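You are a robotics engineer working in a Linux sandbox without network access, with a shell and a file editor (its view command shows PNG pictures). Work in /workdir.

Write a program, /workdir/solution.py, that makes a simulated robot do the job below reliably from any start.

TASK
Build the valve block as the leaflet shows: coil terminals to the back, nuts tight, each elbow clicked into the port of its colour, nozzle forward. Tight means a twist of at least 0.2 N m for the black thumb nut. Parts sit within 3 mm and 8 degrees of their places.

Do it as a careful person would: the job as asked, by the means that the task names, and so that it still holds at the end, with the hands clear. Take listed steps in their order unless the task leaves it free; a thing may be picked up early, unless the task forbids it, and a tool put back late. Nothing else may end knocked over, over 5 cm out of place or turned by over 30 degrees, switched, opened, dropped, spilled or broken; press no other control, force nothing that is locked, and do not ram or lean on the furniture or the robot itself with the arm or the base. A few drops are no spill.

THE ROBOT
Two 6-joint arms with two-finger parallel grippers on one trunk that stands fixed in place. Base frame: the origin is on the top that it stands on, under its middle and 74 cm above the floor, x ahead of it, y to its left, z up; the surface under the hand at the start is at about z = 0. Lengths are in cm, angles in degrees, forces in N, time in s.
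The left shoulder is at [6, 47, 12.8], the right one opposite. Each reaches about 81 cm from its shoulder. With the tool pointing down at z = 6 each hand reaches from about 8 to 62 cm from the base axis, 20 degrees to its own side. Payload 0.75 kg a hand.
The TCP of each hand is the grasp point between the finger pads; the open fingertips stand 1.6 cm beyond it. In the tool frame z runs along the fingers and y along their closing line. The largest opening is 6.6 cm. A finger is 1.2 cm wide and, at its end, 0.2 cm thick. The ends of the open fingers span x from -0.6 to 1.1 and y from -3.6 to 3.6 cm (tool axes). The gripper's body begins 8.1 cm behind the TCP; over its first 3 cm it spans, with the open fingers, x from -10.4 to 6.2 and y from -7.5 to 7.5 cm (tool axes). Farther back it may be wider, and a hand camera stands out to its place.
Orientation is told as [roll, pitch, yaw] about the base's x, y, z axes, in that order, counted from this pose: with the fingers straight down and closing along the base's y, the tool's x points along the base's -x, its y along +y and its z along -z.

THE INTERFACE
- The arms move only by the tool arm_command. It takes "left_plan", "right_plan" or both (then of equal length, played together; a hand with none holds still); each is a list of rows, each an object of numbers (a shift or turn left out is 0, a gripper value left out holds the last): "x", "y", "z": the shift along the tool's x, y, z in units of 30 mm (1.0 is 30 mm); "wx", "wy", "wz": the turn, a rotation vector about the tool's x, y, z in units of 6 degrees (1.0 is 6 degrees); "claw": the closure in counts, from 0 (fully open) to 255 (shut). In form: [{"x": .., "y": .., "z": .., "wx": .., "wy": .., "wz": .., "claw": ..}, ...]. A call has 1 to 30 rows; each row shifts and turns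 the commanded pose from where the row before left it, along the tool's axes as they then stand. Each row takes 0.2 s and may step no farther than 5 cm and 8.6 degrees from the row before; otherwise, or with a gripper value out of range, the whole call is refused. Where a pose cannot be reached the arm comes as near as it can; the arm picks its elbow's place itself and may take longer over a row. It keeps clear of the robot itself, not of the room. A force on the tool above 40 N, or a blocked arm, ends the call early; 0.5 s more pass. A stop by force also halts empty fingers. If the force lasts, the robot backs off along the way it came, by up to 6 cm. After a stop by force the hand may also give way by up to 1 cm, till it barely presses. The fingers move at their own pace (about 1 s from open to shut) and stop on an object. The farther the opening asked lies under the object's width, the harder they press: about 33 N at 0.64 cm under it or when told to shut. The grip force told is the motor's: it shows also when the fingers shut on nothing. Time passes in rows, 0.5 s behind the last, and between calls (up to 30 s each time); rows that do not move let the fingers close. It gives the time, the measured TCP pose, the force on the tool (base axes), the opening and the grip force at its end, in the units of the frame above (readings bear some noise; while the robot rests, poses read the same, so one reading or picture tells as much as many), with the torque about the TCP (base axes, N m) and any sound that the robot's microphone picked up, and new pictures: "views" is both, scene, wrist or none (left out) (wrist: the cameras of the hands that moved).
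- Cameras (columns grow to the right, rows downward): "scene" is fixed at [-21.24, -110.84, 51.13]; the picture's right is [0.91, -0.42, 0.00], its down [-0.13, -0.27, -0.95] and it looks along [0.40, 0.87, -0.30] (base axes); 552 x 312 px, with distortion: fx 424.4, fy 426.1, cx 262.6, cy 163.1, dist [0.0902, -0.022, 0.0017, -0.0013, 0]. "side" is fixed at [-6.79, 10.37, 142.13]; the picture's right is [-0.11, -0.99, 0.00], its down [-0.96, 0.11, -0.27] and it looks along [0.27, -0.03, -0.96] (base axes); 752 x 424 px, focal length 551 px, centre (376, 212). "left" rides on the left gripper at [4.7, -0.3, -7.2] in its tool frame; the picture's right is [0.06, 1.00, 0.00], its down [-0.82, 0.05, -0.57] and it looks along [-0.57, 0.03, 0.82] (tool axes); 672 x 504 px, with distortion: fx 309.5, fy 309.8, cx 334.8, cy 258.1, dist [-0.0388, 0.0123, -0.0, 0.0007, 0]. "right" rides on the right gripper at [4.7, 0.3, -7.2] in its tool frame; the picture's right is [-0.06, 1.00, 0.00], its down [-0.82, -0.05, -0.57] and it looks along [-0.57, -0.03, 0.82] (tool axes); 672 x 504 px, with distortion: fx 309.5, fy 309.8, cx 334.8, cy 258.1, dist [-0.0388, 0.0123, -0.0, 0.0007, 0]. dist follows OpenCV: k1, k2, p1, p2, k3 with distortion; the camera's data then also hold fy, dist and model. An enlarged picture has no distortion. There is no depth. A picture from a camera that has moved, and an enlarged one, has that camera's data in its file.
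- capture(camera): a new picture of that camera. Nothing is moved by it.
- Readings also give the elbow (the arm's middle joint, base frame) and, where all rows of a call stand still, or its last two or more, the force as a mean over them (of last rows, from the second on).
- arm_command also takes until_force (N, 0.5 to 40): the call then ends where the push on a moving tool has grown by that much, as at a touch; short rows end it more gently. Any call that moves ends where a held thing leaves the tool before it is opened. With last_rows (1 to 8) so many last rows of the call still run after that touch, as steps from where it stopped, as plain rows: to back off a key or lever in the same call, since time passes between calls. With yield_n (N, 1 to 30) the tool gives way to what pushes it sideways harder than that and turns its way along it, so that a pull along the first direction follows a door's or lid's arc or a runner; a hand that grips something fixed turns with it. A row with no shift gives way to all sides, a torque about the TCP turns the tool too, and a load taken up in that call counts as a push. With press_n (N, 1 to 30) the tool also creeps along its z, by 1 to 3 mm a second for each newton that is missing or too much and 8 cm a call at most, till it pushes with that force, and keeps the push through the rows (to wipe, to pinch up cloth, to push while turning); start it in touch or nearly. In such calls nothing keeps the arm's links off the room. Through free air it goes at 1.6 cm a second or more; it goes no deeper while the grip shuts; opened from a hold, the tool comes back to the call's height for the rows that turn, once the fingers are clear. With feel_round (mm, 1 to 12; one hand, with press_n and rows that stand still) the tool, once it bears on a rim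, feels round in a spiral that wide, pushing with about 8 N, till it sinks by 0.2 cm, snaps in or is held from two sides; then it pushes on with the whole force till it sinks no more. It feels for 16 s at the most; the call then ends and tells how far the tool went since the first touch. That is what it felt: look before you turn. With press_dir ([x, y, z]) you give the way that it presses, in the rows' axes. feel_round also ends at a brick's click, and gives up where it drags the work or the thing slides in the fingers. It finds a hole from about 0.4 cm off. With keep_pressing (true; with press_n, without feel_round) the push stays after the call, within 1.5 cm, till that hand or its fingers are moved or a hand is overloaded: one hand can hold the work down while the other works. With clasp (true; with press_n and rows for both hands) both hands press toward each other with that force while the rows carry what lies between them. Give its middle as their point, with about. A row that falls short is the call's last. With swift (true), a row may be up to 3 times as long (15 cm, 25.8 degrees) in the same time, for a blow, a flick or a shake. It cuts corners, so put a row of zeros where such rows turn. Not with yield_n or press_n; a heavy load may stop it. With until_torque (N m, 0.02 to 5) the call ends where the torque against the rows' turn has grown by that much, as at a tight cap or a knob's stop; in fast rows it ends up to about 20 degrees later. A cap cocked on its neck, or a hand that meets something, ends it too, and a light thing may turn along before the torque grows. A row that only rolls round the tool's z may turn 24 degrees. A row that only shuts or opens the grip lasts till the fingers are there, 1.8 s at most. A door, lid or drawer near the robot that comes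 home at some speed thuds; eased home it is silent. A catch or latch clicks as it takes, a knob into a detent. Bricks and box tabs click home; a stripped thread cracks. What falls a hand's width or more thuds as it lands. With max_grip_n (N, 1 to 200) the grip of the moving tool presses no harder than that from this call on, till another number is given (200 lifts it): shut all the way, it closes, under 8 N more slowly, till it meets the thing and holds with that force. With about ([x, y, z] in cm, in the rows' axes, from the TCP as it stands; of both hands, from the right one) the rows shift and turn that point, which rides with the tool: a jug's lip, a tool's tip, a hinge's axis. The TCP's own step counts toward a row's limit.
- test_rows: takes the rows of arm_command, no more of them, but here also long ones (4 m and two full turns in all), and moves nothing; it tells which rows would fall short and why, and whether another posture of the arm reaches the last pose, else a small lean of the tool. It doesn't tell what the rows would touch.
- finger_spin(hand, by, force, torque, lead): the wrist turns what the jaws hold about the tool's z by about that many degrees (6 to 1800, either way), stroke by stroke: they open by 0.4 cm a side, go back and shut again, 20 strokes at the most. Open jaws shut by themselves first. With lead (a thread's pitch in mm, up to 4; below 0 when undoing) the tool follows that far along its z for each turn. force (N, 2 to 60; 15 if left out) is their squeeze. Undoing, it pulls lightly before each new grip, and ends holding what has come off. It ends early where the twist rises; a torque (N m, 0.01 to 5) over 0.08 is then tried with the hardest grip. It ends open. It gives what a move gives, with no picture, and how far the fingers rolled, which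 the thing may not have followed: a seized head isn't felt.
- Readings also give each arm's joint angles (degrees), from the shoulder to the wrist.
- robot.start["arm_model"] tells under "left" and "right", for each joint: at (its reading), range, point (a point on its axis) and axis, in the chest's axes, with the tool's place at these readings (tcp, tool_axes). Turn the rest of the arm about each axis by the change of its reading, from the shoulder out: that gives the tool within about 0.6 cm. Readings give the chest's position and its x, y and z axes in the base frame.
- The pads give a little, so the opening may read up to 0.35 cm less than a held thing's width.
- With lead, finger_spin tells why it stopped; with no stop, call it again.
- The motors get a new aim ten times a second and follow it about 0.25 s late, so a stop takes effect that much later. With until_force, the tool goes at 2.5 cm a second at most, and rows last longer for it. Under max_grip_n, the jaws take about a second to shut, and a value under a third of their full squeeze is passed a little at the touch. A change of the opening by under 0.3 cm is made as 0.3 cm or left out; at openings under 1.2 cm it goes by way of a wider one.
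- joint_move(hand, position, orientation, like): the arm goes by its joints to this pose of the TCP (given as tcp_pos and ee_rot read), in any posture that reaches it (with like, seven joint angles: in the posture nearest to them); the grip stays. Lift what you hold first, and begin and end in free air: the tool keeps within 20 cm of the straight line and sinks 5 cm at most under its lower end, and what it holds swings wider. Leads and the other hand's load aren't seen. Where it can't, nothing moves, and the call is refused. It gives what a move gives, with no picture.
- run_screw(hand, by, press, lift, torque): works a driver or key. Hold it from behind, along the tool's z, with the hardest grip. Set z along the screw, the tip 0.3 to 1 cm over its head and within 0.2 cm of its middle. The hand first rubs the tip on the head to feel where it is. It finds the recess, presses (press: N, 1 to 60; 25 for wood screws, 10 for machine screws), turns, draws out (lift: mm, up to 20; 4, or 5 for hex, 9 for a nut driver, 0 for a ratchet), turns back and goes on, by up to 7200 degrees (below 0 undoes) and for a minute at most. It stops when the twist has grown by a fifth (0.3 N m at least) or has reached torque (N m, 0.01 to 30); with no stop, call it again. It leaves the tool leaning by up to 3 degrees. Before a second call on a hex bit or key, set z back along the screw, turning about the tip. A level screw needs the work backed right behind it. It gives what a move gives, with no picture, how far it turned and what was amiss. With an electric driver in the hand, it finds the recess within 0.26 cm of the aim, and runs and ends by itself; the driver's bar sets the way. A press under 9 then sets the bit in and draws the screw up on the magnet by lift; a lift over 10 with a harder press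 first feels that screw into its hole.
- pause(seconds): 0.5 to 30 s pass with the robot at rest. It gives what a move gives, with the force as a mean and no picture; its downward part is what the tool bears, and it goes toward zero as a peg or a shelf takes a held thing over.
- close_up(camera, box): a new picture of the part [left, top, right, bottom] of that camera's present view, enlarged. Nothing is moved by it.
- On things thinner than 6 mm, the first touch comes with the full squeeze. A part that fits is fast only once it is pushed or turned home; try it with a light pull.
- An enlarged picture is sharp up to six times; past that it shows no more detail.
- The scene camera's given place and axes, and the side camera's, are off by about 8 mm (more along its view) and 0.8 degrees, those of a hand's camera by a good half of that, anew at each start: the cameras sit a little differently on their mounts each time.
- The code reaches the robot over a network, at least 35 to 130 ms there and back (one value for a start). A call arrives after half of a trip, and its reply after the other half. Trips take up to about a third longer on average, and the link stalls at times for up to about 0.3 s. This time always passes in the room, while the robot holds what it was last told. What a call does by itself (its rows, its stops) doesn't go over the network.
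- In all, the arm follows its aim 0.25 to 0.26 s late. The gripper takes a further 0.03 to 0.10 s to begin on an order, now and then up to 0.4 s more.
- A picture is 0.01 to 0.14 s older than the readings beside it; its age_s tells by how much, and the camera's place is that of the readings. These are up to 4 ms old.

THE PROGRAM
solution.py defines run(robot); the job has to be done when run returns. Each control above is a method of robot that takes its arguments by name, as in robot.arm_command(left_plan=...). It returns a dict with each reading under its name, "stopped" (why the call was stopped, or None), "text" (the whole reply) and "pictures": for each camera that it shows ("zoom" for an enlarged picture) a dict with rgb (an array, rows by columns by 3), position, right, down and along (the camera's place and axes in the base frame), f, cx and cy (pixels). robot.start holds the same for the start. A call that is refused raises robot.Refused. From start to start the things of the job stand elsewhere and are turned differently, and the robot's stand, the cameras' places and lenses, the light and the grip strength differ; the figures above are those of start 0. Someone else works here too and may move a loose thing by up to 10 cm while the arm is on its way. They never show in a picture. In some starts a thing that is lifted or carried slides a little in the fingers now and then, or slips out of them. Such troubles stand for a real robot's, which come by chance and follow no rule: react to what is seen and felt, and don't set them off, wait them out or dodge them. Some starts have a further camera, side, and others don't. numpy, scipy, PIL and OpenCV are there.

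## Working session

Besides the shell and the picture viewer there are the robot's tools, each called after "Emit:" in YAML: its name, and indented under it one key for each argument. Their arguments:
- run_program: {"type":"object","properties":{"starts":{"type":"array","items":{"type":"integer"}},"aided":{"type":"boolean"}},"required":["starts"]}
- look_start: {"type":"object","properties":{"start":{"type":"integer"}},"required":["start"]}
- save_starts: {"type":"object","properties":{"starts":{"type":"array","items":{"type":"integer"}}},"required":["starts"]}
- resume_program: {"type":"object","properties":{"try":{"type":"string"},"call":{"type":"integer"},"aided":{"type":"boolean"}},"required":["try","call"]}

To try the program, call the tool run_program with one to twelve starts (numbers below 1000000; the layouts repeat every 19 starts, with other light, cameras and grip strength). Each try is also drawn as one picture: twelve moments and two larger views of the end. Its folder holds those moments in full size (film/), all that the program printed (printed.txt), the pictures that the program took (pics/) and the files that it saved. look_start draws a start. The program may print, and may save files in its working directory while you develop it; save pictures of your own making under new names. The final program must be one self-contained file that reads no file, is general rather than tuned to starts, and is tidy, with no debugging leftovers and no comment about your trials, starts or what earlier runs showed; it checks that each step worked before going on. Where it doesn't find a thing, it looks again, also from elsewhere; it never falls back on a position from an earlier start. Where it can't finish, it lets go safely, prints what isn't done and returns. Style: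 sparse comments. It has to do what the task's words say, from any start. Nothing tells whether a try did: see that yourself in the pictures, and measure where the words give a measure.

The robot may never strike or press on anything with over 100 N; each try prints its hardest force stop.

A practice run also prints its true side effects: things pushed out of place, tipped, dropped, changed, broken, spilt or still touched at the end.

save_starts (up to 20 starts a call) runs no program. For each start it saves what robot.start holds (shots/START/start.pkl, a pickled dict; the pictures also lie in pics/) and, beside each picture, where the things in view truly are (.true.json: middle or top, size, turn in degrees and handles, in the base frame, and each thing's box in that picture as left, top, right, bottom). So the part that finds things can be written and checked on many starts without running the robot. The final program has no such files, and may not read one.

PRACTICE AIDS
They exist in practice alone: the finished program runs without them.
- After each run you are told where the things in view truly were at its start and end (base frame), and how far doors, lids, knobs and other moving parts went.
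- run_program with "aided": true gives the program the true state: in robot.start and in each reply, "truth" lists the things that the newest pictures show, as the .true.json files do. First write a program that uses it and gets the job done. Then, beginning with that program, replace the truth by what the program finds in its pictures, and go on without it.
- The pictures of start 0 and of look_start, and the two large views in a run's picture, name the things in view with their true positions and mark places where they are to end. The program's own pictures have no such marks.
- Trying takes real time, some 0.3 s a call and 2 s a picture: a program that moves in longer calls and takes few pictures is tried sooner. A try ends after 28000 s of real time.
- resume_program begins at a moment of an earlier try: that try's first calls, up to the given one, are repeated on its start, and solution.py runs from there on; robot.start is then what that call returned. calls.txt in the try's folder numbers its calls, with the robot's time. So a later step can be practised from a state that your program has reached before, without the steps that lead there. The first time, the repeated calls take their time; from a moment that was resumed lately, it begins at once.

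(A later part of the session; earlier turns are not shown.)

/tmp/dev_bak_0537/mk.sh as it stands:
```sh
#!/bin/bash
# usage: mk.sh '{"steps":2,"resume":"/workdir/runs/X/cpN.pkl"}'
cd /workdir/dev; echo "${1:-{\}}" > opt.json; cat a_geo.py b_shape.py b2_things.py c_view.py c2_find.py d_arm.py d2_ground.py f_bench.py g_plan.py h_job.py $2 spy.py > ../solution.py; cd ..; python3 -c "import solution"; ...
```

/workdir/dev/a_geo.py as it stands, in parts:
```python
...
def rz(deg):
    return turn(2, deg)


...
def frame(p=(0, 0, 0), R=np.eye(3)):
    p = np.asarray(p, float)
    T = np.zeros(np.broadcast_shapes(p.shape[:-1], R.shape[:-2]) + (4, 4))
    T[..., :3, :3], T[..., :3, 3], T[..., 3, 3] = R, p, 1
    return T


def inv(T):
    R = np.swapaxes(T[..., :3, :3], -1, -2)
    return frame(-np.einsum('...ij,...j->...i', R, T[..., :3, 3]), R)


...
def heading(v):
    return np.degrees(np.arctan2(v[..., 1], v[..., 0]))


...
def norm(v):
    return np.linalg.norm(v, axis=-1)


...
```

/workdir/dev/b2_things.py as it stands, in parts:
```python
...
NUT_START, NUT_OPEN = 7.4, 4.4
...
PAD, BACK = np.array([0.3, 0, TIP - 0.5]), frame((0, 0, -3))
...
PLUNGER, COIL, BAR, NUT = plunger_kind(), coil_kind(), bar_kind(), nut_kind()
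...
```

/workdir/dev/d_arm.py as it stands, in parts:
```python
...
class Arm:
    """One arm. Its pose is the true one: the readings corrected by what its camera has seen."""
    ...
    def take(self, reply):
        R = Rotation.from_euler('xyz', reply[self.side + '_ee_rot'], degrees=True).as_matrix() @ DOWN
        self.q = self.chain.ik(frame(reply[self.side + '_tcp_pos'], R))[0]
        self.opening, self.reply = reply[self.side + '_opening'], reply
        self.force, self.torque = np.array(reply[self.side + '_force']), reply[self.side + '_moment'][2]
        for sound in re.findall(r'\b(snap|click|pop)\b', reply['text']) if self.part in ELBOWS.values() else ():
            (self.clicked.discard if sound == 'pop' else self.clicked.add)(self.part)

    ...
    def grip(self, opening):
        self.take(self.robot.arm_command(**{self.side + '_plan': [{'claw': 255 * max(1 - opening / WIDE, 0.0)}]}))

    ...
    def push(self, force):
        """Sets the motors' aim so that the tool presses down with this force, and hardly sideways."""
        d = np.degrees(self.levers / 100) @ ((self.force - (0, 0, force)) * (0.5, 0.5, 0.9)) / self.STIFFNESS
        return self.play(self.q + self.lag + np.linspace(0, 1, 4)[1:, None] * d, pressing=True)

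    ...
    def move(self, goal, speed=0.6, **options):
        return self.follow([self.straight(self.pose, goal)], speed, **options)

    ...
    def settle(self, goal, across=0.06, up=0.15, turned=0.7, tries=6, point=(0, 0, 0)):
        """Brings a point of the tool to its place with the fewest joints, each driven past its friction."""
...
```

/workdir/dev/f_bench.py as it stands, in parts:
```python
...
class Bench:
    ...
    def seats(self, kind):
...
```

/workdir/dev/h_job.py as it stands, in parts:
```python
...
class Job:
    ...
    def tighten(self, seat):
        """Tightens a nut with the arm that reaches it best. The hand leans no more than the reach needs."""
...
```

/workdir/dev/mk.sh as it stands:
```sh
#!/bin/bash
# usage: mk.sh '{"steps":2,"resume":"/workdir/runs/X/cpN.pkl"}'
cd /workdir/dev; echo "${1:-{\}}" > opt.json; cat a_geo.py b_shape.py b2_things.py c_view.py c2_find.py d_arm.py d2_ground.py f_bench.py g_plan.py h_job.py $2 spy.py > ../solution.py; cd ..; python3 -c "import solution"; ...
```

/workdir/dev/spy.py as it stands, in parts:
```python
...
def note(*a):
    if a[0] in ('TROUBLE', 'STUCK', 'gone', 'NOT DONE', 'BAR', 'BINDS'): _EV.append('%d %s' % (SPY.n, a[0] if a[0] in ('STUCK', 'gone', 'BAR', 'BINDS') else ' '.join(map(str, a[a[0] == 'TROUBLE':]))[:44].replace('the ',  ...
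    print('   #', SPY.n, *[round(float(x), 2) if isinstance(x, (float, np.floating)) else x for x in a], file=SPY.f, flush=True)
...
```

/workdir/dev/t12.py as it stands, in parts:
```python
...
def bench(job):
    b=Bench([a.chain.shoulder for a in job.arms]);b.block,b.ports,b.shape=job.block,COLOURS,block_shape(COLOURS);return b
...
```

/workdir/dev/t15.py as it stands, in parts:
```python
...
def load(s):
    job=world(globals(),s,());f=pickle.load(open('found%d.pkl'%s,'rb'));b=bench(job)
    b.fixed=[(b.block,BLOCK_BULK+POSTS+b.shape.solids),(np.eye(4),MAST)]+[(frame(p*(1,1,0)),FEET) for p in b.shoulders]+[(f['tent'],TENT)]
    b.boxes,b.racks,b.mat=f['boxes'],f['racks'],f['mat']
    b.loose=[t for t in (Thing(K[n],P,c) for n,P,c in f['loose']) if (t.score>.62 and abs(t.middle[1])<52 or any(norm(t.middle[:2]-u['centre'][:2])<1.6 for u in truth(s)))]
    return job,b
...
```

```bash
cd /workdir/dev; cat f_bench.py g_plan.py spy.py; cat ed.py; cat /workdir/sl.sh
```

```text
class Thing:
    """A part on the bench. If a hand put it there, `left` tells the place and the pose that it was let go in."""

    def __init__(self, kind, pose, score=1.0, guesses=(), left=None):
        self.kind, self.pose, self.score, self.guesses = kind, pose, score, list(guesses)
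        self.left, self.sure = left, left is not None

    @property
    def middle(self):
        return at(self.pose, self.kind.middle)

    def covers(self, point):
        rim = cv2.convexHull(np.float32(at(self.pose, self.kind.points)[:, :2]))
        return cv2.pointPolygonTest(rim, (float(point[0]), float(point[1])), True) > -0.3


class Bench:
    """What stands where: the fixed things, the loose parts and the parts that are built in."""

    def __init__(self, shoulders):
        self.shoulders, self.block, self.loose, self.built, self.tumbled = shoulders, None, [], [], False

    def find_block(self, rings):
        for four in itertools.combinations(sorted(rings, key=lambda ring: -ring[1][1]), 4):
            colours, P = zip(*four)
            steps = np.diff(P, axis=0)
            if len(set(colours)) == 4 and np.abs(norm(steps) - 4).max() < 0.6 and np.ptp(steps, axis=0).max() < 0.5:
                R = rz(heading(steps.sum(0)) + 90)
                self.block = frame(np.mean(P, 0) - R @ (PORT_X, 0, TOP), R)
                self.ports, self.shape = colours, block_shape(colours)

    def sight_block(self, view):
        """Notes how the block lies before the camera, for the arm's calibration."""
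        rings = find_rings(view)
        if self.block is None:
            return self.find_block(rings)
        ports = {colour: (PORT_X, y, TOP) for colour, y in zip(self.ports, ROW) if colour != 'yellow'}
        rings = [(ports[c], view.pixels(p)) for c, p in rings if c in ports and norm(at(self.block, ports[c]) - p) < 5]
        if len(rings) > 1:
            (P, uv), spread = zip(*rings), np.array([3, 3, 1, 2, 2, 5])
            pose = self.block @ twist(least_squares(
                lambda d: np.r_[(view.pixels(at(self.block @ twist(d), P)) - uv).ravel(), d / spread], np.zeros(6)).x)
            fit = Fit([view], self.shape, pose, spread, 0.5, pose)
            if fit.score > 0.4:
                sureness = weighting(fit.info[:6, :6] / 4, [0.03] * 3 + [0.1] * 3)
                view.arm.sightings.append((view.q, inv(view.pose) @ fit.pose, sureness))

    def chart(self, views):
        """Finds the leaflet and the racks. Whatever else hides a wide piece of the mat counts as a box."""
        self.fixed = [(self.block, BLOCK_BULK + POSTS + self.shape.solids), (np.eye(4), MAST)]
        self.fixed += [(frame(p * (1, 1, 0)), FEET) for p in self.shoulders]
        for view in views:
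            view.label()
        bare = share(views, 'mat', 0) > 0.05
        self.fixed.append((find_tent(bare, self.block), TENT))
        self.boxes, self.racks = [], []
        free = self.ground().height(1, GRID) < 0.5
        disc = cv2.getStructuringElement(cv2.MORPH_ELLIPSE, (33, 33))
        hidden = cv2.dilate(cv2.morphologyEx(np.uint8(~bare & free), cv2.MORPH_OPEN, disc), np.ones((9, 9)))
        within = (np.abs(GRID - self.block[:2, 3]) < (34, 56)).all(-1) & (GRID[..., 0] > -8)
        self.mat, self.hidden = free & within & (hidden == 0), hidden.copy()
        hidden[:int((12 - CORNER[0]) / CELL)] = 0
        rims = cv2.findContours(hidden, cv2.RETR_EXTERNAL, cv2.CHAIN_APPROX_SIMPLE)[0]
        self.boxes = [(CORNER + CELL * rim[:, 0, ::-1], 10) for rim in rims]
        self.screen(views)
        fits = [[Fit(nearest(views, rack.middle), shape, rack.pose, [0.5, 0.5, 0.1, 0.1, 0.1, 3], 0.6)
                 for shape in (ELBOW_RACK, PLUNGER_RACK)] for rack in self.search(views, [RACK], [])[:2]]
        fits.sort(key=lambda pair: pair[1].score - pair[0].score)
        self.racks = [pair[i].pose for i, pair in enumerate(fits)]

    def ground(self, without=None, floor=0.0):
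        groups = self.fixed + [(T, RACK_BULK) for T in self.racks]
        groups += [(thing.pose, thing.kind.shape.solids) for thing in self.loose + self.built if thing is not without]
        return Ground(self.boxes + [outline for group in groups for outline in outlines(*group)], floor)

    def screen(self, views):
        groups = self.fixed + [(thing.pose, thing.kind.shape.solids) for thing in self.built]
        for view in views:
            view.label([(T, solid) for T, solids in groups for solid in solids])
            for z in (0, 3, 6, 9):
                back = np.linalg.inv(view.homography((*CORNER, z), CELL))
                view.labels[cv2.warpPerspective(self.hidden, back, view.size, flags=EXACT, borderValue=int(z == 0)) > 0] = 0

    def bare(self, ground, spot, radius):
        disc = loop((*spot, 0), np.linspace(0, radius, 5).repeat(16), 80)
        cells = np.int32((disc[:, :2] - CORNER) / CELL)
        return ground.height(0, disc).max() == 0 and self.mat[tuple(cells.T)].all()

    def place(self, x, y, z, depth, yaw=0, final=True, **options):
        return Place(self.block @ frame((x, y, z), rz(yaw)), (self.shape, self.block), depth, final=final, **options)

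    def seats(self, kind):
        if kind is PLUNGER:
            return [self.place(TUBE_X, y, TOP + 1.4, 1.3, drop=1.3) for y in ROW]
        if kind is COIL:
            return [self.place(TUBE_X, y, TOP + 0.4, 2.3, drop=0.4) for y in ROW]
        if kind is BAR:
            return [self.place(TUBE_X, 0, 5.9, 2.5, drop=0.1, lean=25)]
        if kind is NUT:
            return [self.place(TUBE_X, y, NUT_START, 1, drop=0.7, lean=35) for y in STUDS]
        return [self.place(*self.port(kind), 1.4)]

    def vacancies(self, kind):
        taken = [thing.pose[:2, 3] for thing in self.built if thing.kind is kind]
        return [seat for seat in self.seats(kind) if all(norm(seat.pose[:2, 3] - p) > 1 for p in taken)]

    def port(self, kind):
        return PORT_X, ROW[self.ports.index(kind.name.split()[0])], TOP

    def holes(self, kind):
        """Where an elbow can stand: in its rack or, if the arms share no other place, loosely in another port."""
        holes = [Place(frame(hole, rz(yaw)), (ELBOW_RACK, rack), 1.3, cost=2)
                 for rack in self.racks[:1] for hole in at(rack, HOLES) for yaw in range(0, 360, 30)]
        return holes + [self.place(PORT_X, y, TOP + 0.4, 1, yaw, False, cost=12) for y, colour in zip(ROW, self.ports)
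                        if kind is not ELBOWS[colour] for yaw in (-60, -30, 0, 30, 60)]

    def search(self, views, kinds, known, region=True):
        """The things of these kinds that the pictures show, the surest first."""
        found = []
        for kind, look in [(kind, look) for kind in kinds for look in kind.looks[:1 + self.tumbled]]:
            evidence = share(views, look.patches[-1][1], look.height) * (self.mat & region)
            sharp, blunt = (cv2.GaussianBlur(evidence, (0, 0), k * look.spread / CELL) for k in (1, 3))
            spots = [spot for spot in peaks(sharp - blunt, 0.05, look.radius)
                     if not any(thing.covers(spot) for thing in known)]
            for spot in spots[:2 * kind.count + 4]:
                options = match(look, spot, views, look.rests, 0.6 + look.spread * 0.6)
                for hole in at(self.racks[0], HOLES) if kind in ELBOWS.values() and self.racks else ():
                    if norm(hole[:2] - spot) < 2.5:
                        options += match(look, hole[:2], views, [(frame((0, 0, hole[2])), 0)], 0.4)
                if options:
                    options.sort(key=lambda option: -option[0])
                    found.append(Thing(kind, options[0][1], options[0][0], options))
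        kept = []
        for thing in sorted(found, key=lambda thing: -thing.score):
            rivals = [other for other in known + kept if other.covers(thing.middle)]
            if not rivals and thing.score > 0.45:
                kept.append(thing)
            elif rivals and rivals[0].kind is thing.kind:
                rivals[0].guesses = sorted(rivals[0].guesses + thing.guesses, key=lambda guess: -guess[0])
        return kept

    def update(self, views, centre=(0, 0), radius=200):
        """Brings the loose parts round a point up to date with the pictures."""
        self.screen(views)
        for view in views:
            racks = view.silhouette([(T, solid) for T in self.racks for solid in RACK_BULK])
            view.labels[racks & among(view.labels, 'dark wood')] = LABELS.index('mat')
        region = norm(GRID - centre[:2]) < radius + 2
        known = [thing for thing in self.loose if norm(thing.middle[:2] - centre[:2]) > radius
                 or not any(view.read(view.labels, at(thing.pose, thing.kind.points)).all() for view in views)]
        for kinds in [BAR], [COIL, NUT, *ELBOWS.values()], [PLUNGER]:
            known += self.search(views, kinds, known, region)
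        self.loose = known


# ---------------------------------------------------------------- choosing grasps

class Place:
    """A pose to let go of a part in. It lies `depth` down a hole or pin of the fixture, and then falls by `drop`."""

    def __init__(self, pose, fixture=None, depth=0.0, drop=0.0, lean=52, cost=0.0, final=False, near=False):
        self.pose, self.fixture, self.depth, self.drop = pose, fixture, depth, drop
        self.lean, self.cost, self.final, self.near = lean, cost, final, near


def column(things, name):
    return np.array([getattr(thing, name) for thing in things])


class Plan:
    """The cheapest way for a part to one of its seats, put down for new grasps where that helps."""

    def __init__(self, arms, bench, thing, used, direct):
        self.arms, self.bench, self.thing, self.kind, self.used = arms, bench, thing, thing.kind, used
        self.ground, self.seats = bench.ground(thing), bench.vacancies(thing.kind)
        self.firm = [grasp for grasp in self.kind.grasps if grasp.lifts]
        self.consider(self.seats, self.firm)
        if self.cost > 7 and not direct:
            self.consider(self.seats + self.stops(), self.firm)
        if self.cost > 25 and not direct:
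            self.consider(self.places + list(self.shifts() if self.kind is BAR else ()), self.firm + list(self.slanting()))

    def slanting(self):
        """Grasps for a part that lies awkwardly: they lean sideways, and stay high enough to clear the mat."""
        for grasp, slant in itertools.product(self.kind.grasps, (0, 6, -6, 12, -12)):
            H = self.thing.pose @ grasp.hand @ frame(PAD, rx(slant)) @ frame(-PAD)
            lift = max(0.05 - at(H, hand_points(grasp.width + 1)[0])[:, 2].min(), 0) if H[2, 2] < -0.6 else np.inf
            if lift < 0.45:
                cost = grasp.cost + abs(slant) / 3 + 5 * lift + 4 * grasp.lifts
                yield Grasp(self.kind, inv(self.thing.pose) @ raised(H, lift), grasp.width, cost, grasp.lifts, False)

    def shifts(self):
        """Places that the part can be dragged to, straight over bare mat."""
        start, middle = self.thing.pose, frame(self.thing.middle)
        for dx, dy, yaw in itertools.product(range(-8, 9, 4), range(-8, 9, 4), range(-40, 41, 20)):
            end = frame((dx, dy, 0)) @ middle @ frame(R=rz(yaw)) @ inv(middle) @ start
            if self.clear([between(start, end, t) for t in (0.2, 0.4, 0.6, 0.8)], 1) and self.clear([end], 2):
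                yield Place(end, cost=4 + norm([dx, dy, yaw / 5]) / 4, near=True)

    def clear(self, poses, level):
        rim = np.vstack([self.kind.points, along(self.kind.points, 1)[0]])
        return all(self.ground.height(level, at(T, rim)).max() == 0 for T in poses)

    def costs(self, places, grasps, leeway=0):
        """For each arm, place, twin pose of the part and grasp: what it costs to work there."""
        hands = (column(places, 'pose')[:, None] @ self.kind.twins)[:, :, None] @ column(grasps, 'hand')
        leans, finals, near, depths = (column(places, name)[:, None, None] for name in ('lean', 'final', 'near', 'depth'))
        unturned = np.arange(len(self.kind.twins))[:, None] == 0
        tilt = np.degrees(np.arccos(np.clip(-hands[..., 2, 2], -1, 1)))
        allowed = (tilt < leans + leeway) & np.where(column(grasps, 'lifts'), column(grasps, 'square') | (depths == 0), near & unturned)
        openings = np.broadcast_to(column(grasps, 'width') + np.where(finals, 0.4, 1.0), tilt.shape)
        costs = np.full((len(self.arms),) + tilt.shape, np.inf)
        for opening in np.unique(openings[allowed]):
            chosen = allowed & (openings == opening)
            H = hands[chosen]
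            cost = np.array([np.max([arm.strain(T) for T in (H, H @ BACK, raised(H, 2))], 0) for arm in self.arms])
            for i in np.array_split(np.flatnonzero(np.isfinite(cost).any(0)), len(H) // 2000 + 1):
                cost[:, i] += np.maximum(self.ground.cramp(H[i], opening), self.ground.cramp(H[i] @ BACK, opening))
            costs[:, chosen] = cost + (tilt[chosen] / 25) ** 2
        return costs + finals * (1 + hands[..., 0, 0])

    def consider(self, places, grasps):
        takes = self.costs([Place(self.thing.pose, near=True)], grasps)[:, 0]
        takes += 3 * np.array([[[self.used.count((arm, grasp)) for grasp in grasps]] for arm in self.arms])
        firm, finals = column(grasps, 'square'), column(places, 'final')
        useful = firm | np.isfinite(takes).any((0, 1))
        self.places, self.choices = places, list(itertools.compress(grasps, useful))
        table = self.costs(places, self.choices).min(2) + column(self.choices, 'cost')
        self.values = np.where(finals, column(places, 'cost'), np.inf)
        for _ in range(4):
            onward = (table + self.values[:, None]).min(1, keepdims=True)
            self.values = np.where(finals, 0, (table + onward)[..., firm[useful]].min((0, 2))) + column(places, 'cost')
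        self.totals = takes[..., useful] + onward

    @property
    def cost(self):
        return self.totals.min()

    def stops(self, drop=0.0):
        """Bare spots of the mat, and holes, where the part can be put down on its way."""
        kind, spots = self.kind, []
        rests = [(rest, odd) for look in kind.looks[:1 + self.bench.tumbled] for rest, odd in look.rests[:3]]
        for spot in sorted(itertools.product(range(14, 46, 2), range(-36, 37, 2)), key=lambda p: abs(p[1])):
            if all(norm(np.subtract(spot, other)) > 7 for other in spots) and self.bench.bare(self.ground, spot, 3.5):
                spots.append(spot)
        stops = [Place(frame((*spot, drop), rz(yaw)) @ rest, drop=drop, cost=4 + 40 * odd)
                 for spot in spots for rest, odd in rests for yaw in range(0, 360 // len(kind.twins) if rest[2, 2] > 0.9 else 360, 30)]
        stops = [stop for stop in stops if self.clear([stop.pose], 2)]
        if kind in ELBOWS.values():
            others = [thing.middle for thing in self.bench.loose + self.bench.built if thing is not self.thing]
            stops += [place for place in self.bench.holes(kind)
                      if all(norm(place.pose[:2, 3] - other[:2]) > 2.5 for other in others)]
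        return stops

    def grasps(self):
        """The best grasps, in turn: the arm, the part's twin pose and the grasp."""
        totals = self.totals.copy()
        for _ in range(12):
            a, t, g = best = np.unravel_index(np.argmin(totals), totals.shape)
            if np.isfinite(totals[best]):
                totals[best] = np.inf
                yield self.arms[a], self.thing.pose @ self.kind.twins[t], self.choices[g]
        raise Trouble('no grasp brings the %s to its seat' % self.kind.name)

    def destinations(self, arm, seats=True):
        """The best places for the part as it lies in the hand, in turn, and its pose at each."""
        for drop in None, 0, 0.6:
            if drop is not None:
                self.consider(self.seats + self.stops(drop), self.firm)
            costs = self.costs(self.places, [arm.load], 8)[self.arms.index(arm), ..., 0] + self.values[:, None].clip(max=99)
            costs[column(self.places, 'final') & (not seats)] = np.inf
            for _ in range(8):
                i, t = best = np.unravel_index(np.argmin(costs), costs.shape)
                if np.isfinite(costs[best]):
                    costs[best] = np.inf
                    yield self.places[i], self.places[i].pose @ self.kind.twins[t]
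        raise Trouble('there is nowhere to put the %s' % self.kind.name)


import pickle as _pk, sys as _sys, traceback as _tb, os as _os, json as _js, time as _tm
np.set_printoptions(precision=2, suppress=True, linewidth=200)
_OPT = _js.load(open('/workdir/dev/opt.json')) if _os.path.exists('/workdir/dev/opt.json') else {}
_EV = []
class Spy:
    def __init__(s, robot):
        s.robot, s.start, s.Refused, s.n, s.k = robot, robot.start, robot.Refused, 0, 0
        s.f = open('spy.txt', 'w'); s.p = open('views.pkl', 'wb')
        global SPY; SPY = s
    def __getattr__(s, name):
        def call(**k):
            r = getattr(s.robot, name)(**k); s.n += 1
            fr = [f.name for f in _tb.extract_stack()[:-1] if f.filename.endswith('solution.py')][3:]
            h = 'left' if 'left_plan' in k else 'right' if 'right_plan' in k else k.get('hand')
            o = {a: (len(b) if a.endswith('plan') else b) for a, b in k.items() if a != 'box'}
            extra = [l for l in r['text'].split('\n') if l and not l.startswith(('t:', 'left_', 'right_', 'chest', 'stops so')) and 'joints allow' not in l]
            print(s.n, r.get('t'), '>'.join(fr), name, o, *([r[h + x] for x in ('_tcp_pos', '_ee_rot', '_force', '_opening')] if h and h + '_force' in r else []), ' | '.join(extra)[:600] if h else '', file=s.f, flush=True)
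            return r
        return call
def note(*a):
    if a[0] in ('TROUBLE', 'STUCK', 'gone', 'NOT DONE', 'BAR', 'BINDS'): _EV.append('%d %s' % (SPY.n, a[0] if a[0] in ('STUCK', 'gone', 'BAR', 'BINDS') else ' '.join(map(str, a[a[0] == 'TROUBLE':]))[:44].replace('the ', '')))
    print('   #', SPY.n, *[round(float(x), 2) if isinstance(x, (float, np.floating)) else x for x in a], file=SPY.f, flush=True)
def show(v, *pairs):
    _pk.dump(dict(n=SPY.n, fits=[T for _, T in pairs]), SPY.p)
    im = np.ascontiguousarray(v.raw).copy()
    for (shape, T), col in zip(pairs, [(255, 0, 255), (255, 255, 0), (0, 255, 255)]):
        P = at(T, shape.edges(at(inv(T), v.eye))[0])
        for u in v.pixels(P[v.shows(P)]): cv2.circle(im, tuple(np.round(u * 16).astype(int).tolist()), 12, col, -1, cv2.LINE_AA, 4)
    cv2.imwrite('v%03d.jpg' % SPY.n, im[..., ::-1])
_KINDS = {k.name: k for k in [PLUNGER, COIL, BAR, NUT, RACK, *ELBOWS.values()]}
class _P(_pk.Pickler):
    def persistent_id(s, o):
        if isinstance(o, Spy): return 'robot'
        if isinstance(o, Kind): return o.name
        if isinstance(o, type) and globals().get(o.__name__) is o: return '.' + o.__name__
        if isinstance(o, (Ground, Plan, Exception, Grasp)): return 'ground'
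        if isinstance(o, dict) and 'left_tcp_pos' in o: return 'reply'
class _U(_pk.Unpickler):
    def persistent_load(s, i):
        return SPY if i == 'robot' else None if i in ('ground', 'reply') else globals()[i[1:]] if i[0] == '.' else _KINDS[i]
def checkpoint(job, tag):
    note('=== checkpoint', tag)
    _P(open('cp%d.pkl' % SPY.n, 'wb')).dump((job, SPY.start))if 0 else _P(open('cp%d.pkl' % SPY.n, 'wb')).dump(job)
    SPY.k += 1
    if SPY.k > _OPT.get('steps', 999): raise SystemError('enough')
def resumed(robot):
    if 'resume' not in _OPT: return None
    job = _U(open(_OPT['resume'], 'rb')).load(); SPY.n = int(_OPT['resume'].split('cp')[-1][:-4])
    job.ground = job.bench.ground(floor=3); job.tried = [t for t in job.tried if len(t) == 2]; job.tight = getattr(job, 'tight', 0); job.trouble = None; job.used = []; job.clicked = getattr(job, 'clicked', set())
    for a in job.arms: a.reply = robot.start; a.trail = getattr(a, 'trail', []); a.clicked = job.clicked; a.part = None
    job.bench.tumbled = getattr(job.bench, 'tumbled', False)
    for t in job.bench.loose: t.sure = getattr(t, 'sure', False); t.left = getattr(t, 'left', None)
    return job
_look = Arm.look
def look(self, *a, **k):
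    v = _look(self, *a, **k)
    _pk.dump(dict(n=SPY.n, side=self.side, q=v.q, opening=v.opening, jpg=cv2.imencode('.png', v.raw)[1], f=v.f, centre=v.centre, pose=v.pose, hand=v.hand), SPY.p); SPY.p.flush()
    return v
Arm.look = look
_run = run
def run(robot):
    try: _run(Spy(robot))
    except SystemError as e: print('halted at', SPY.n, e)
    finally: print(SPY.n, 'calls;', len(_EV), 'events:', '; '.join(_EV[:5] + _EV[5:][-1:]))
_follow = Arm.follow
def follow(self, legs, *a, **k):
    q, lag = self.q.copy(), self.lag.copy(); r = _follow(self, legs, *a, **k)
    d = legs[-1][-1] - legs[-1][-2]
    print(_js.dumps([self.side, *[np.round(v, 3).tolist() for v in (q, lag, legs[-1][-1], d, self.q)], len(legs), self.load is not None, a]), file=open('moves.txt', 'a'))
    return r
Arm.follow = follow
_play = Arm.play
def play(self, *a, **k):
    r = _play(self, *a, **k)
    if r: print(_js.dumps([self.side, self.q.round(3).tolist(), self.behind.round(3).tolist(), self.reply[self.side + '_force'], self.reply[self.side + '_moment'], self.load is not None]), file=open('forces.txt', 'a'))
    return r
Arm.play = play
def sub(f, *pairs):
    s = open('/workdir/dev/' + f).read()
    for a, b in pairs:
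        assert s.count(a) == 1, (f, a, s.count(a))
        s = s.replace(a, b)
    open('/workdir/dev/' + f, 'w').write(s)
#!/bin/bash
# sl.sh run from to pattern width
awk -v a=$2 -v b=$3 '{n=($1=="#")?$2:$1; if (n>=a && n<=b) print}' /workdir/runs/$1*/spy.txt | grep -E "${4:-#}" | sed -E 's/advance>//; s/arm_command //; s/>play>play//; s/follow>follow//; s/np.float64//g; s/  +/ /g; s/; the commanded pose is now the measured one//' | cut -c1-${5:-200}
```

```bash
cd /workdir/runs; ls -d 043*; for d in 043*; do echo $d; grep -E "stroke|tighten [lr]" $d/spy.txt | grep '#' | sed -E 's/  +/ /g' | cut -c1-110 | awk '{ if ($3=="tighten") printf("  %s %s:", $4, $5); else printf(" %s(%s)%s", $4, $5, ($0 ~ /torque/)?"*":""); } END {print ""}'; done
```

```text
043_start19
043_start20
043_start21
043_start22
043_start23
043_start25
043_start26
043_start27
043_start28
043_start29
043_start33
043_start36
043_start19
  left 0.0: 338.0(0.1) 338.9(0.06) 338.91(0.08) 339.07(0.11) 338.24(0.08) 338.69(0.08) 275.28(-0.33)* 3.55(-0.36)*  right 0.0: 338.91(0.07) 338.73(0.08) 339.11(0.07) 339.18(0.07) 339.06(0.09) 338.81(0.17) 127.74(-0.21)* 3.52(-0.27)*
043_start20
  left 0.0: 339.05(0.1) 339.07(0.06) 338.73(0.07) 338.29(0.07) 338.16(0.11) 338.9(0.07) 283.7(-0.29)* 7.49(-0.28)*  right 0.0: 339.57(0.08) 338.19(0.11) 338.56(0.08) 338.58(0.08) 339.1(0.13) 337.95(0.16) 121.91(-0.27)* 17.85(-0.35)*
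043_start21
  right 0.0: 339.18(0.07) 338.89(0.07) 338.33(0.11) 339.18(0.05) 338.58(0.07) 338.4(0.08) 300.13(-0.2)* 5.95(-0.32)*  right 0.0: 339.12(0.06) 339.27(0.08) 338.15(0.08) 339.11(0.06) 339.87(0.07) 338.23(0.22) 135.17(-0.34)* 11.93(-0.14)*
043_start22
  left 0.0: 339.13(0.1) 339.1(0.06) 338.44(0.11) 339.41(0.08) 338.66(0.09) 338.5(0.09) 282.92(-0.28)* 3.99(-0.36)*  left 6.0: 121.94(0.06) 114.16(0.12) 339.4(0.12) 338.78(0.09) 338.68(0.08) 338.53(0.05) 339.13(0.16) 276.14(-0.25)* 14.27(-0.24)*
043_start23
  left 0.0: 339.04(0.05) 339.64(0.09) 338.96(0.08) 339.82(0.07) 339.21(0.1) 338.61(0.1) 281.48(-0.27)* 4.99(-0.35)*  right 0.0: 339.37(0.08) 339.36(0.12) 339.13(0.11) 339.13(0.07) 338.87(0.11) 338.86(0.18) 127.1(-0.34)* 38.35(-0.25)*
043_start25
  left 0.0: 338.78(0.12) 339.74(0.08) 338.89(0.06) 338.53(0.11) 338.99(0.08) 339.18(0.09) 276.92(-0.33)* 7.0(-0.28)*  right 0.0: 339.96(0.07) 339.41(0.05) 339.01(0.05) 339.13(0.07) 338.79(0.07) 339.33(0.2) 121.76(-0.29)* 53.54(-0.35)* 18.6(-0.3)*
043_start26
  left 0.0: 338.26(0.08) 338.63(0.03) 339.13(0.11) 339.05(0.06) 339.47(0.06) 339.36(0.06) 280.76(-0.27)* 5.6(-0.27)*  right 0.0: 339.33(0.08) 338.42(0.05) 338.93(0.11) 338.75(0.05) 339.44(0.1) 339.28(0.22) 110.95(-0.31)* 9.23(-0.26)*
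043_start27
  left 0.0: 337.82(0.11) 338.92(0.12) 339.01(0.12) 338.62(0.1) 339.21(0.06) 338.41(0.09) 313.05(-0.34)* 15.43(-0.33)*  right 0.0: 339.61(0.04) 339.05(0.07) 339.23(0.06) 338.36(0.1) 338.47(0.14) 338.13(0.19) 126.38(-0.32)* 3.97(-0.32)*
043_start28
  left 0.0: 338.38(0.08) 338.41(0.05) 338.93(0.13) 338.64(0.11) 338.68(0.09) 338.58(0.08) 279.5(-0.26)* 9.19(-0.21)*  right 0.0: 339.13(0.07) 339.12(0.13) 339.17(0.04) 338.82(0.07) 339.18(0.1) 338.54(0.14) 114.49(-0.28)* 32.96(-0.23)*
043_start29
  left 0.0: 338.69(0.12) 338.31(0.07) 338.18(0.06) 339.45(0.1) 339.04(0.09) 338.43(0.09) 282.0(-0.33)* 4.08(-0.36)*  right 0.0: 339.07(0.05) 339.12(0.08) 339.1(0.09) 339.21(0.03) 338.56(0.12) 338.51(0.19) 117.81(-0.3)* 4.15(-0.34)*
043_start33
  left 0.0: 338.51(0.08) 338.57(0.06) 338.33(0.12) 339.06(0.07) 338.46(0.08) 339.54(0.08) 280.83(-0.26)* 6.27(-0.29)*  right 0.0: 339.14(0.13) 338.77(0.11) 337.91(0.08) 338.68(0.09) 338.64(0.14) 338.37(0.17) 124.67(-0.33)* 15.87(-0.22)*
043_start36
  left 0.0: 337.97(0.11) 338.98(0.12) 339.1(0.07) 339.19(0.1) 338.79(0.08) 338.37(0.09) 283.04(-0.37)* 6.82(-0.36)*  right 0.0: 339.99(0.08) 338.69(0.06) 339.04(0.05) 338.64(0.09) 338.74(0.14) 338.74(0.18) 105.16(-0.24)* 25.11(-0.25)*
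```

```bash
cd /workdir/runs; ls 043_start25 | grep -v -E '^v[0-9]+|^cp' ; n=$(grep -n "stroke 121.76" 043_start25/spy.txt | cut -d: -f1); sed -n "$((n-12)),$((n+40))p" 043_start25/spy.txt | sed -E 's/np.float64//g; s/  +/ /g' | cut -c1-420
```

```text
calls.txt
film
film.png
forces.txt
moves.txt
pics
printed.txt
solution.py
spy.txt
views.pkl
546 832.5 build><genexpr>>attempt>tighten>screw>roll arm_command {'right_plan': 29, 'until_torque': 0.26} [26.48, 1.24, 8.84] [2.0, 1.8, -101.3] [0.4, 0.2, -1.3] 2.62 
 # 546 stroke 339.33 0.2 2.62 [ 0.02 -0.19 -0.22] 
547 833.7 build><genexpr>>attempt>tighten>screw>push>play>play arm_command {'right_plan': 3} [26.48, 1.24, 8.84] [2.0, 1.8, -101.6] [1.9, 2.2, -0.9] 2.62 
548 834.8 build><genexpr>>attempt>tighten>screw>grip arm_command {'right_plan': 1} [26.43, 1.22, 8.83] [2.0, 1.6, -102.1] [-1.5, -2.5, -1.8] 4.4 
549 835.9 build><genexpr>>attempt>tighten>screw>settle>play>play arm_command {'right_plan': 2} [26.49, 1.25, 9.09] [2.1, 1.7, -102.1] [-0.8, -3.4, -2.4] 4.4 
550 839.4 build><genexpr>>attempt>tighten>screw>roll arm_command {'right_plan': 15, 'until_torque': 0.25} [26.59, 1.55, 9.56] [1.2, 3.0, -122.9] [1.2, 0.6, -0.3] 4.4 
551 840.4 build><genexpr>>attempt>tighten>screw>settle>play>play arm_command {'right_plan': 2} [26.42, 1.35, 8.79] [1.1, 2.6, -122.4] [2.2, 5.7, 0.1] 4.4 
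552 841.4 build><genexpr>>attempt>tighten>screw>settle>play>play arm_command {'right_plan': 2} [26.42, 1.37, 8.76] [1.1, 2.7, -122.4] [1.2, 2.8, -1.1] 4.4 
553 842.3 build><genexpr>>attempt>tighten>screw>settle>play>play arm_command {'right_plan': 2} [26.41, 1.25, 9.0] [1.1, 2.3, -123.1] [-1.2, -2.5, -1.8] 4.4 
554 843.3 build><genexpr>>attempt>tighten>screw>settle>play>play arm_command {'right_plan': 2} [26.46, 1.6, 9.12] [0.8, 3.2, -122.7] [0.1, -0.1, -1.1] 4.4 
555 844.3 build><genexpr>>attempt>tighten>screw>grip arm_command {'right_plan': 1} [26.59, 1.55, 9.15] [0.9, 3.2, -122.7] [-0.1, -0.6, -1.2] 2.62 
556 849.1 build><genexpr>>attempt>tighten>screw>roll arm_command {'right_plan': 29, 'until_torque': 0.26} [26.65, 1.29, 9.09] [-3.0, -0.4, 115.5] [1.2, 0.5, 1.6] 2.62 stopped in row 12 (right hand): the torque grew by the amount asked; the commanded pose is now the measured one
 # 556 stroke 121.76 -0.29 2.62 [ 0.16 -0.22 0.02] : the torque grew by the amount asked; t
557 850.2 build><genexpr>>attempt>tighten>screw>push>play>play arm_command {'right_plan': 3} [26.66, 1.28, 9.1] [-3.0, -0.3, 115.8] [-1.8, -2.6, 0.2] 2.62 
558 851.2 build><genexpr>>attempt>tighten>screw>grip arm_command {'right_plan': 1} [26.67, 1.29, 9.11] [-3.0, -0.4, 115.8] [-0.7, -2.3, -1.0] 4.4 
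559 852.4 build><genexpr>>attempt>tighten>screw>roll arm_command {'right_plan': 3, 'until_torque': 0.25} [26.72, 1.38, 9.26] [-1.9, -2.6, 68.5] [-1.2, -5.8, -1.6] 4.4 
560 853.3 build><genexpr>>attempt>tighten>screw>settle>play>play arm_command {'right_plan': 2} [26.58, 1.46, 8.94] [-1.4, -2.9, 68.0] [2.1, 5.1, 1.2] 4.4 
561 854.5 build><genexpr>>attempt>tighten>screw>grip arm_command {'right_plan': 1} [26.5, 1.33, 8.93] [-1.3, -2.5, 68.1] [-0.5, 0.7, 1.4] 2.62 
562 859.9 build><genexpr>>attempt>tighten>screw>roll arm_command {'right_plan': 29, 'until_torque': 0.26} [25.2, 1.18, 8.91] [0.6, -1.0, 15.3] [-0.9, 0.0, -0.6] 1.59 stopped in row 15 (right hand): the torque grew by the amount asked; the commanded pose is now the measured one
 # 562 stroke 53.54 -0.35 1.59 [-1.32 -0.27 -0.12] : the torque grew by the amount asked; t
563 861.1 build><genexpr>>attempt>tighten>screw>push>play>play arm_command {'right_plan': 3} [25.18, 1.17, 8.9] [0.5, -1.0, 15.6] [0.2, 1.9, 1.9] 1.59 
564 862.3 build><genexpr>>attempt>tighten>screw>grip arm_command {'right_plan': 1} [25.21, 1.14, 8.91] [0.3, -1.2, 15.9] [0.4, 0.3, 0.5] 4.37 
565 863.2 build><genexpr>>attempt>tighten>screw>settle>play>play arm_command {'right_plan': 2} [26.62, 1.21, 9.16] [1.0, -2.9, 16.5] [-2.1, -4.1, -1.5] 4.37 
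566 864.4 build><genexpr>>attempt>tighten>screw>roll arm_command {'right_plan': 3, 'until_torque': 0.25} [26.82, 1.23, 9.21] [-2.1, -2.9, 67.2] [-0.1, 0.2, -1.2] 4.37 
567 865.4 build><genexpr>>attempt>tighten>screw>settle>play>play arm_command {'right_plan': 2} [26.58, 1.4, 9.22] [-2.1, -3.0, 67.4] [-0.1, -0.1, 0.9] 4.37 
568 866.5 build><genexpr>>attempt>tighten>screw>grip arm_command {'right_plan': 1} [26.51, 1.43, 9.21] [-2.1, -3.1, 67.4] [0.7, -2.5, 1.2] 2.65 
569 868.9 build><genexpr>>attempt>tighten>screw>roll arm_command {'right_plan': 29, 'until_torque': 0.26} [26.47, 1.49, 9.21] [-0.9, -3.7, 48.8] [1.0, 0.9, 0.5] 2.59 stopped in row 6 (right hand): the torque grew by the amount asked; the commanded pose is now the measured one
 # 569 stroke 18.6 -0.3 2.59 [-0.05 0. 0.12] the torque grew by the amount asked; th
570 870.0 build><genexpr>>attempt>tighten>screw>push>play>play arm_command {'right_plan': 3} [26.47, 1.48, 9.21] [-0.9, -3.6, 49.2] [-3.0, -5.1, -4.4] 2.59 
571 871.0 build><genexpr>>attempt>tighten>screw>grip arm_command {'right_plan': 1} [26.53, 1.55, 9.22] [-0.8, -3.8, 49.7] [0.3, 0.8, -0.1] 4.4 
572 872.6 build><genexpr>>attempt>tighten>move>follow>follow>play>play arm_command {'right_plan': 5} [26.46, 1.25, 11.59] [-1.2, -2.9, 49.7] [-0.6, -0.2, -3.3] 4.4 
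573 None build><genexpr>>attempt>tighten>sight_left>look>look close_up {'camera': 'right'} 
 # 573 target 0.93 85 [-0.03 0.03 0.03 -0.07 -0.01 -0.09 -0. ]
 # 573 left nut 0.47 [-0.05 0.5 ] [-0.02 0. -0.05 -0.53 0.56 0.5 -0. ] [0.47 0.47]
 # 573 === checkpoint red elbow
574 None build>fit_all>attempt>advance>next_part>inspect>view>travel>route test_rows {'right_plan': 9} every row is in reach
575 878.7 build>fit_all>attempt>advance>next_part>inspect>view>travel>follow>follow>play>play arm_command {'right_plan': 24} [47.51, -14.95, 10.54] [1.2, 11.8, 1.9] [0.4, 1.2, 2.8] 6.59 
576 None build>fit_all>attempt>advance>next_part>inspect>view>look>look capture {'camera': 'right'} 
577 None build>fit_all>attempt>advance>next_part>inspect>look>look close_up {'camera': 'right'} 
 # 577 inspect red elbow [ 46.6 -15.34 0.8 ] 0.82/0.27/0.0 0.80/0.98/0.0 0.62/0.97/0.0 0.59/0.34/0.0 0.59/0.38/0.0 [ 0.12 0. 0.01 -0.06 0.06 6.8 -0. ]
578 None build>fit_all>attempt>advance>pick>travel>route test_rows {'right_plan': 10} every row is in reach
579 891.7 build>fit_all>attempt>advance>pick>travel>follow>follow>play>play arm_command {'right_plan': 30} [48.77, -17.58, 5.57] [-2.0, -47.3, 128.8] [2.9, 1.2, 0.1] 4.21 
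580 893.3 build>fit_all>attempt>advance>pick>travel>follow>follow>play>play arm_command {'right_plan': 5} [48.27, -17.96, 2.6] [-2.2, -47.2, 128.6] [1.7, 0.6, 1.3] 4.21 
 # 580 pick right cost 15.04 tilt 49.98 width 3.2 4.2 True True
581 None build>fit_all>attempt>advance>pick>look>look close_up {'camera': 'right'} 
 # 581 hover 0.97 [-0.06 0.01 0.05 0.2 0.11 0.14 -0.01]
582 894.8 build>fit_all>attempt>advance>pick>move>follow>follow>play>play arm_command {'right_plan': 3} [47.85, -17.08, 1.7] [-2.6, -47.4, 129.7] [-6.0, -2.2, 1.1] 4.21 
583 895.7 build>fit_all>attempt>advance>pick>settle>play>play arm_command {'right_plan': 2} [47.85, -17.14, 1.65] [-1.4, -47.2, 128.4] [-0.3, 0.8, -1.2] 4.21 
584 896.7 build>fit_all>attempt>advance>pick>settle>play>play arm_command {'right_plan': 2} [47.84, -17.2, 1.76] [-2.1, -47.0, 129.6] [3.7, 2.4, -2.9] 4.21 
585 897.7 build>fit_all>attempt>advance>pick>settle>play>play arm_command {'right_plan': 2} [47.93, -17.2, 2.07] [-2.5, -46.8, 129.6] [1.0, 0.2, -1.9] 4.21 
586 899.2 build>fit_all>attempt>advance>pick>move>follow>follow>play>play arm_command {'right_plan': 5} [47.28, -16.11, 1.17] [-3.2, -46.9, 130.0] [4.0, 0.6, 1.0] 4.21 
587 900.3 build>fit_all>attempt>advance>pick>grip arm_command {'right_plan': 1} [47.23, -15.99, 1.11] [-3.4, -47.2, 129.8] [4.6, -0.6, 3.2] 3.08 
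 # 587 gripped [-0.06 -0.12 -0.16 0.12 0.13 -0.28] 3.08 3.2 [ 4.6 -0.6 3.2]
```

```bash
cd /workdir/dev; cat > x6.py <<'EOF'


def _screw(self, arm, hand):
    def centred():
        return hand @ frame(R=rz(heading((inv(hand) @ arm.pose)[:, 0])))
    arm.move(centred(), 0.3)
    arm.settle(centred(), 0.2, 0.2, 2, 4, PAD)
    arm.grip(0)
    q0 = arm.q[5]
    out = []
    for i in range(60):
        arm.take(self.robot.arm_command(**{arm.side + '_plan': [{'wz': (1 if i < 20 else 2) / 6}]}))
        out.append('%.1f:%.2f/%.2f' % (arm.q[5] - q0, arm.torque, arm.opening))
        if arm.torque > 0.7 or arm.opening < 2.3 or 'crack' in arm.reply['text']: break
    note('probe', *out)
    arm.push(0)
    arm.grip(NUT_OPEN)
    return True
Job.screw = _screw
def _build(self):
    for seat in self.bench.seats(NUT)[::-1]:
        self.tighten(seat)
Job.build = _build
EOF
grep -n "checkpoint red elbow" ../runs/043_start21/spy.txt | head -1; grep -n "checkpoint red elbow" ../runs/043_start28/spy.txt | head -1
```

```text
801:   # 605 === checkpoint red elbow
809:   # 622 === checkpoint red elbow
```

```bash
cd /workdir/dev; ./mk.sh '{"resume":"/workdir/runs/043_start21/cp605.pkl"}' x6.py; tail -3 ../runs/043_start21/calls.txt | cut -c1-200; sed -n '603,607p' ../runs/043_start21/calls.txt | cut -c1-160
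```

```text
887 1408.4 s capture
888 1410.7 s test_rows
889 1414.7 s arm_command
603 933.0 s arm_command
604 934.6 s arm_command
605 934.7 s close_up
606 935.5 s test_rows
607 941.5 s arm_command
```

Emit:
resume_program:
  try: "043_start21"
  call: 605

```text
start 21: the program ran to its end; ended at 1051 s after 129 calls; force stops 0; side effects: none; picture: runs/044_start21/film.png
truly, at the start (base frame, cm): valve plunger middle [24.6, 10.4, 1.4], turned 168.0 degrees; valve coil middle [34.9, -11.0, 1.4], turned -54.0 degrees; valve plunger middle [20.2, 16.3, 1.4], turned 32.0 degrees; valve coil middle [9.2, 16.4, 1.4], turned -28.0 degrees; valve plunger middle [49.2, 13.2, 1.4], turned 25.0 degrees; valve coil middle [21.9, 5.6, 1.4], turned -63.0 degrees; valve plunger middle [13.7, 12.9, 1.4], turned -172.0 degrees; valve coil middle [18.2, 32.0, 1.4], turned -63.0 degrees; clamp bar middle [15.5, -14.6, 0.5], turned -103.0 degrees; red hose elbow middle [29.2, -55.3, 0.8], turned -174.0 degrees; yellow hose elbow middle [34.5, -20.7, 0.8], turned 69.0 degrees; green hose elbow middle [20.4, -52.2, 0.8], turned 118.0 degrees; blue hose elbow middle [41.4, -37.6, 0.8], turned 42.0 degrees; black thumb nut middle [2.1, -11.4, 0.8], turned 26.0 degrees; black thumb nut middle [21.8, -32.4, 0.8], turned 87.0 degrees; air manifold middle [26.3, -10.0, 4.6], turned -90.0 degrees
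truly, at the end (base frame, cm): valve plunger middle [26.9, -8.0, 4.4], turned 163.0 degrees; valve coil middle [27.2, -16.0, 4.4], turned -89.0 degrees; valve plunger middle [26.9, -4.0, 4.4], turned 101.0 degrees; valve coil middle [27.2, -4.0, 4.4], turned -90.0 degrees; valve plunger middle [26.9, -16.0, 4.4], turned 16.0 degrees; valve coil middle [27.2, -12.0, 4.4], turned -90.0 degrees; valve plunger middle [26.9, -12.0, 4.4], turned -124.0 degrees; valve coil middle [27.2, -8.0, 4.4], turned -90.0 degrees; clamp bar middle [26.9, -10.0, 6.2], turned -90.0 degrees; red hose elbow middle [29.2, -55.3, 0.8], turned -174.0 degrees; yellow hose elbow middle [34.5, -20.7, 0.8], turned 69.0 degrees; green hose elbow middle [20.4, -52.2, 0.8], turned 118.0 degrees; blue hose elbow middle [41.4, -37.6, 0.8], turned 42.0 degrees; black thumb nut middle [26.9, -0.4, 7.4], turned -87.0 degrees; black thumb nut middle [26.9, -19.6, 7.5], turned 70.0 degrees; air fitting middle [43.2, 42.2, 1.2], turned -94.0 degrees
734 calls; 0 events:
```

```bash
cd /workdir/runs; grep -E "probe|tighten [lr]" 044_start21/spy.txt | grep '#' | cut -c1-1200; grep -E "stroke" 043_start21/spy.txt | tail -4
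```

```text
   # 605 tighten right 0.0 22.7
   # 670 probe 0.3:0.25/2.64 1.7:0.34/2.64 2.1:0.29/2.64 3.0:0.30/2.64 4.1:0.31/2.64 5.3:0.29/2.62 6.3:0.29/2.62 7.3:0.20/2.62 8.2:0.26/2.62 9.0:0.24/2.62 10.5:0.25/2.61 11.3:0.28/2.61 12.1:0.31/2.61 12.9:0.30/2.61 14.4:0.37/2.59 15.0:0.38/2.59 15.8:0.36/2.59 17.1:0.45/2.59 17.7:0.36/2.59 19.1:0.41/2.59 20.8:0.41/2.59 23.0:0.44/2.59 24.7:0.48/2.59 27.2:0.39/2.61 28.9:0.38/2.61 31.2:0.36/2.61 33.0:0.28/2.61 35.3:0.28/2.59 37.1:0.33/2.61 39.0:0.42/2.61 41.2:0.50/2.61 42.9:0.53/2.62 45.0:0.52/2.62 47.0:0.46/2.64 49.3:0.40/2.64 51.3:0.33/2.64 53.4:0.33/2.64 55.4:0.34/2.64 57.5:0.30/2.62 59.5:0.24/2.62 61.5:0.31/2.61 63.5:0.31/2.61 65.5:0.44/2.59 67.2:0.49/2.59 69.3:0.46/2.59 71.2:0.44/2.61 73.2:0.40/2.61 75.2:0.35/2.61 77.2:0.37/2.61 79.4:0.34/2.59 81.4:0.35/2.59 83.1:0.35/2.59 84.8:0.44/2.59 87.3:0.47/2.61 89.0:0.52/2.61 90.9:0.53/2.59 93.3:0.46/2.62 95.1:0.44/2.62 98.0:0.26/2.61 99.8:0.31/2.59
   # 674 tighten right 0.0 7.13
   # 728 probe 0.0:0.11/2.62 1.1:0.21/2.62 1.8:0.28/2.61 2.9:0.24/2.59 3.8:0.33/2.59 4.8:0.32/2.59 5.6:0.42/2.59 6.9:0.42/2.59 7.3:0.43/2.59 8.4:0.47/2.59 9.5:0.40/2.58 10.4:0.39/2.59 11.5:0.40/2.59 12.3:0.41/2.59 13.4:0.40/2.59 14.5:0.41/2.59 15.6:0.36/2.61 17.0:0.30/2.61 17.5:0.31/2.59 18.9:0.33/2.59 20.5:0.37/2.59 22.7:0.27/2.59 24.6:0.34/2.59 26.7:0.33/2.59 28.7:0.37/2.59 30.4:0.47/2.61 32.3:0.53/2.61 34.5:0.48/2.61 36.5:0.47/2.61 38.5:0.41/2.62 40.9:0.23/2.59 42.8:0.25/2.59 45.0:0.31/2.58 46.6:0.34/2.58 48.6:0.38/2.58 50.9:0.34/2.58 53.2:0.17/2.54 55.4:0.12/2.51 57.2:0.13/2.48 59.2:0.13/2.46 61.1:0.23/2.43 63.1:0.17/2.42 65.3:0.14/2.38 67.6:0.02/2.30 69.8:-0.01/2.26
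   # 582 stroke 339.87 0.07 2.59 [-0.02  0.14 -0.05] 
   # 589 stroke 338.23 0.22 2.59 [-0.11 -0.07 -0.27] 
   # 596 stroke 135.17 -0.34 2.59 [-0.05 -0.05 -0.05] : the torque grew by the amount asked; t
   # 601 stroke 11.93 -0.14 2.59 [-0.09 -0.04 -0.06]  the torque grew by the amount asked; th
```

```bash
cd /workdir/dev; grep -n "checkpoint tighten" ../runs/043_start21/spy.txt; python3 - <<'EOF'
import json,glob
f=sorted(glob.glob('/workdir/shots/*/pics/*right*.true.json'))[0]
d=json.load(open(f)); print(type(d)); 
L = d if isinstance(d,list) else d.get('things', d)
print([t for t in L if 'nut' in json.dumps(t)][:1], L[0] if isinstance(L,list) else list(L)[:5])
EOF
```

```text
663:   # 493 === checkpoint tighten
735:   # 552 === checkpoint tighten
<class 'dict'>
[{'name': 'black thumb nut', 'centre': [49.4, 7.1, 0.8], 'size': [2.8, 2.8, 1.5], 'yaw': -166.0, 'tilt': 0, 'foot_top_z': [0.0, 1.5]}] {'name': 'valve plunger', 'centre': [29.2, 14.9, 1.4], 'size': [1.0, 1.0, 2.7], 'yaw': 38.0, 'tilt': 0, 'foot_top_z': [0.0, 2.7], 'box': [617, 64, 651, 77]}
```

```bash
cd /workdir/dev; cat > x6.py <<'EOF'


def _truth(self, arm, hand):
    r = self.robot.capture(camera=arm.side)
    T = r['truth']
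    T = T if isinstance(T, list) else T.get(arm.side, T.get('things', T))
    if isinstance(T, dict): T = T.get('things')
    nuts = [t for t in T if 'nut' in t['name'] and norm(np.array(t['centre'][:2]) - hand[:2, 3]) < 3]
    return (nuts[0]['yaw'], nuts[0]['foot_top_z'][0]) if nuts else None
_s0 = Job.screw
_roll = Arm.roll
def _screw(self, arm, hand):
    def centred():
        return hand @ frame(R=rz(heading((inv(hand) @ arm.pose)[:, 0])))
    def roll(a, angle, step, **o):
        r = _roll(a, angle, step, **o)
        if angle > 0 and a.opening < 3: note('TRUE', _truth(self, a, hand), a.q[5], a.torque)
        return r
    Arm.roll = roll
    _s0(self, arm, hand)
    Arm.roll = _roll
    note('TRUE after', _truth(self, arm, hand))
    arm.roll(-60, 20)
    arm.settle(centred(), 0.2, 0.2, 2, 4, PAD)
    arm.grip(0)
    q0 = arm.q[5]
    out = []
    for i in range(36):
        arm.take(self.robot.arm_command(**{arm.side + '_plan': [{'wz': 2 / 6}]}))
        out.append('%.1f:%.2f/%.2f=%s' % (arm.q[5] - q0, arm.torque, arm.opening, _truth(self, arm, hand)[0]))
        if arm.torque > 0.7 or arm.opening < 2.3 or 'crack' in arm.reply['text']: break
    note('probe', *out, arm.reply[arm.side + '_grip_force'])
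    arm.push(0)
    arm.grip(NUT_OPEN)
    return True
Job.screw = _screw
def _build(self):
    for seat in self.bench.seats(NUT):
        self.tighten(seat)
Job.build = _build
EOF
./mk.sh '{"resume":"/workdir/runs/043_start21/cp493.pkl"}' x6.py
```

```text
(no output)
```

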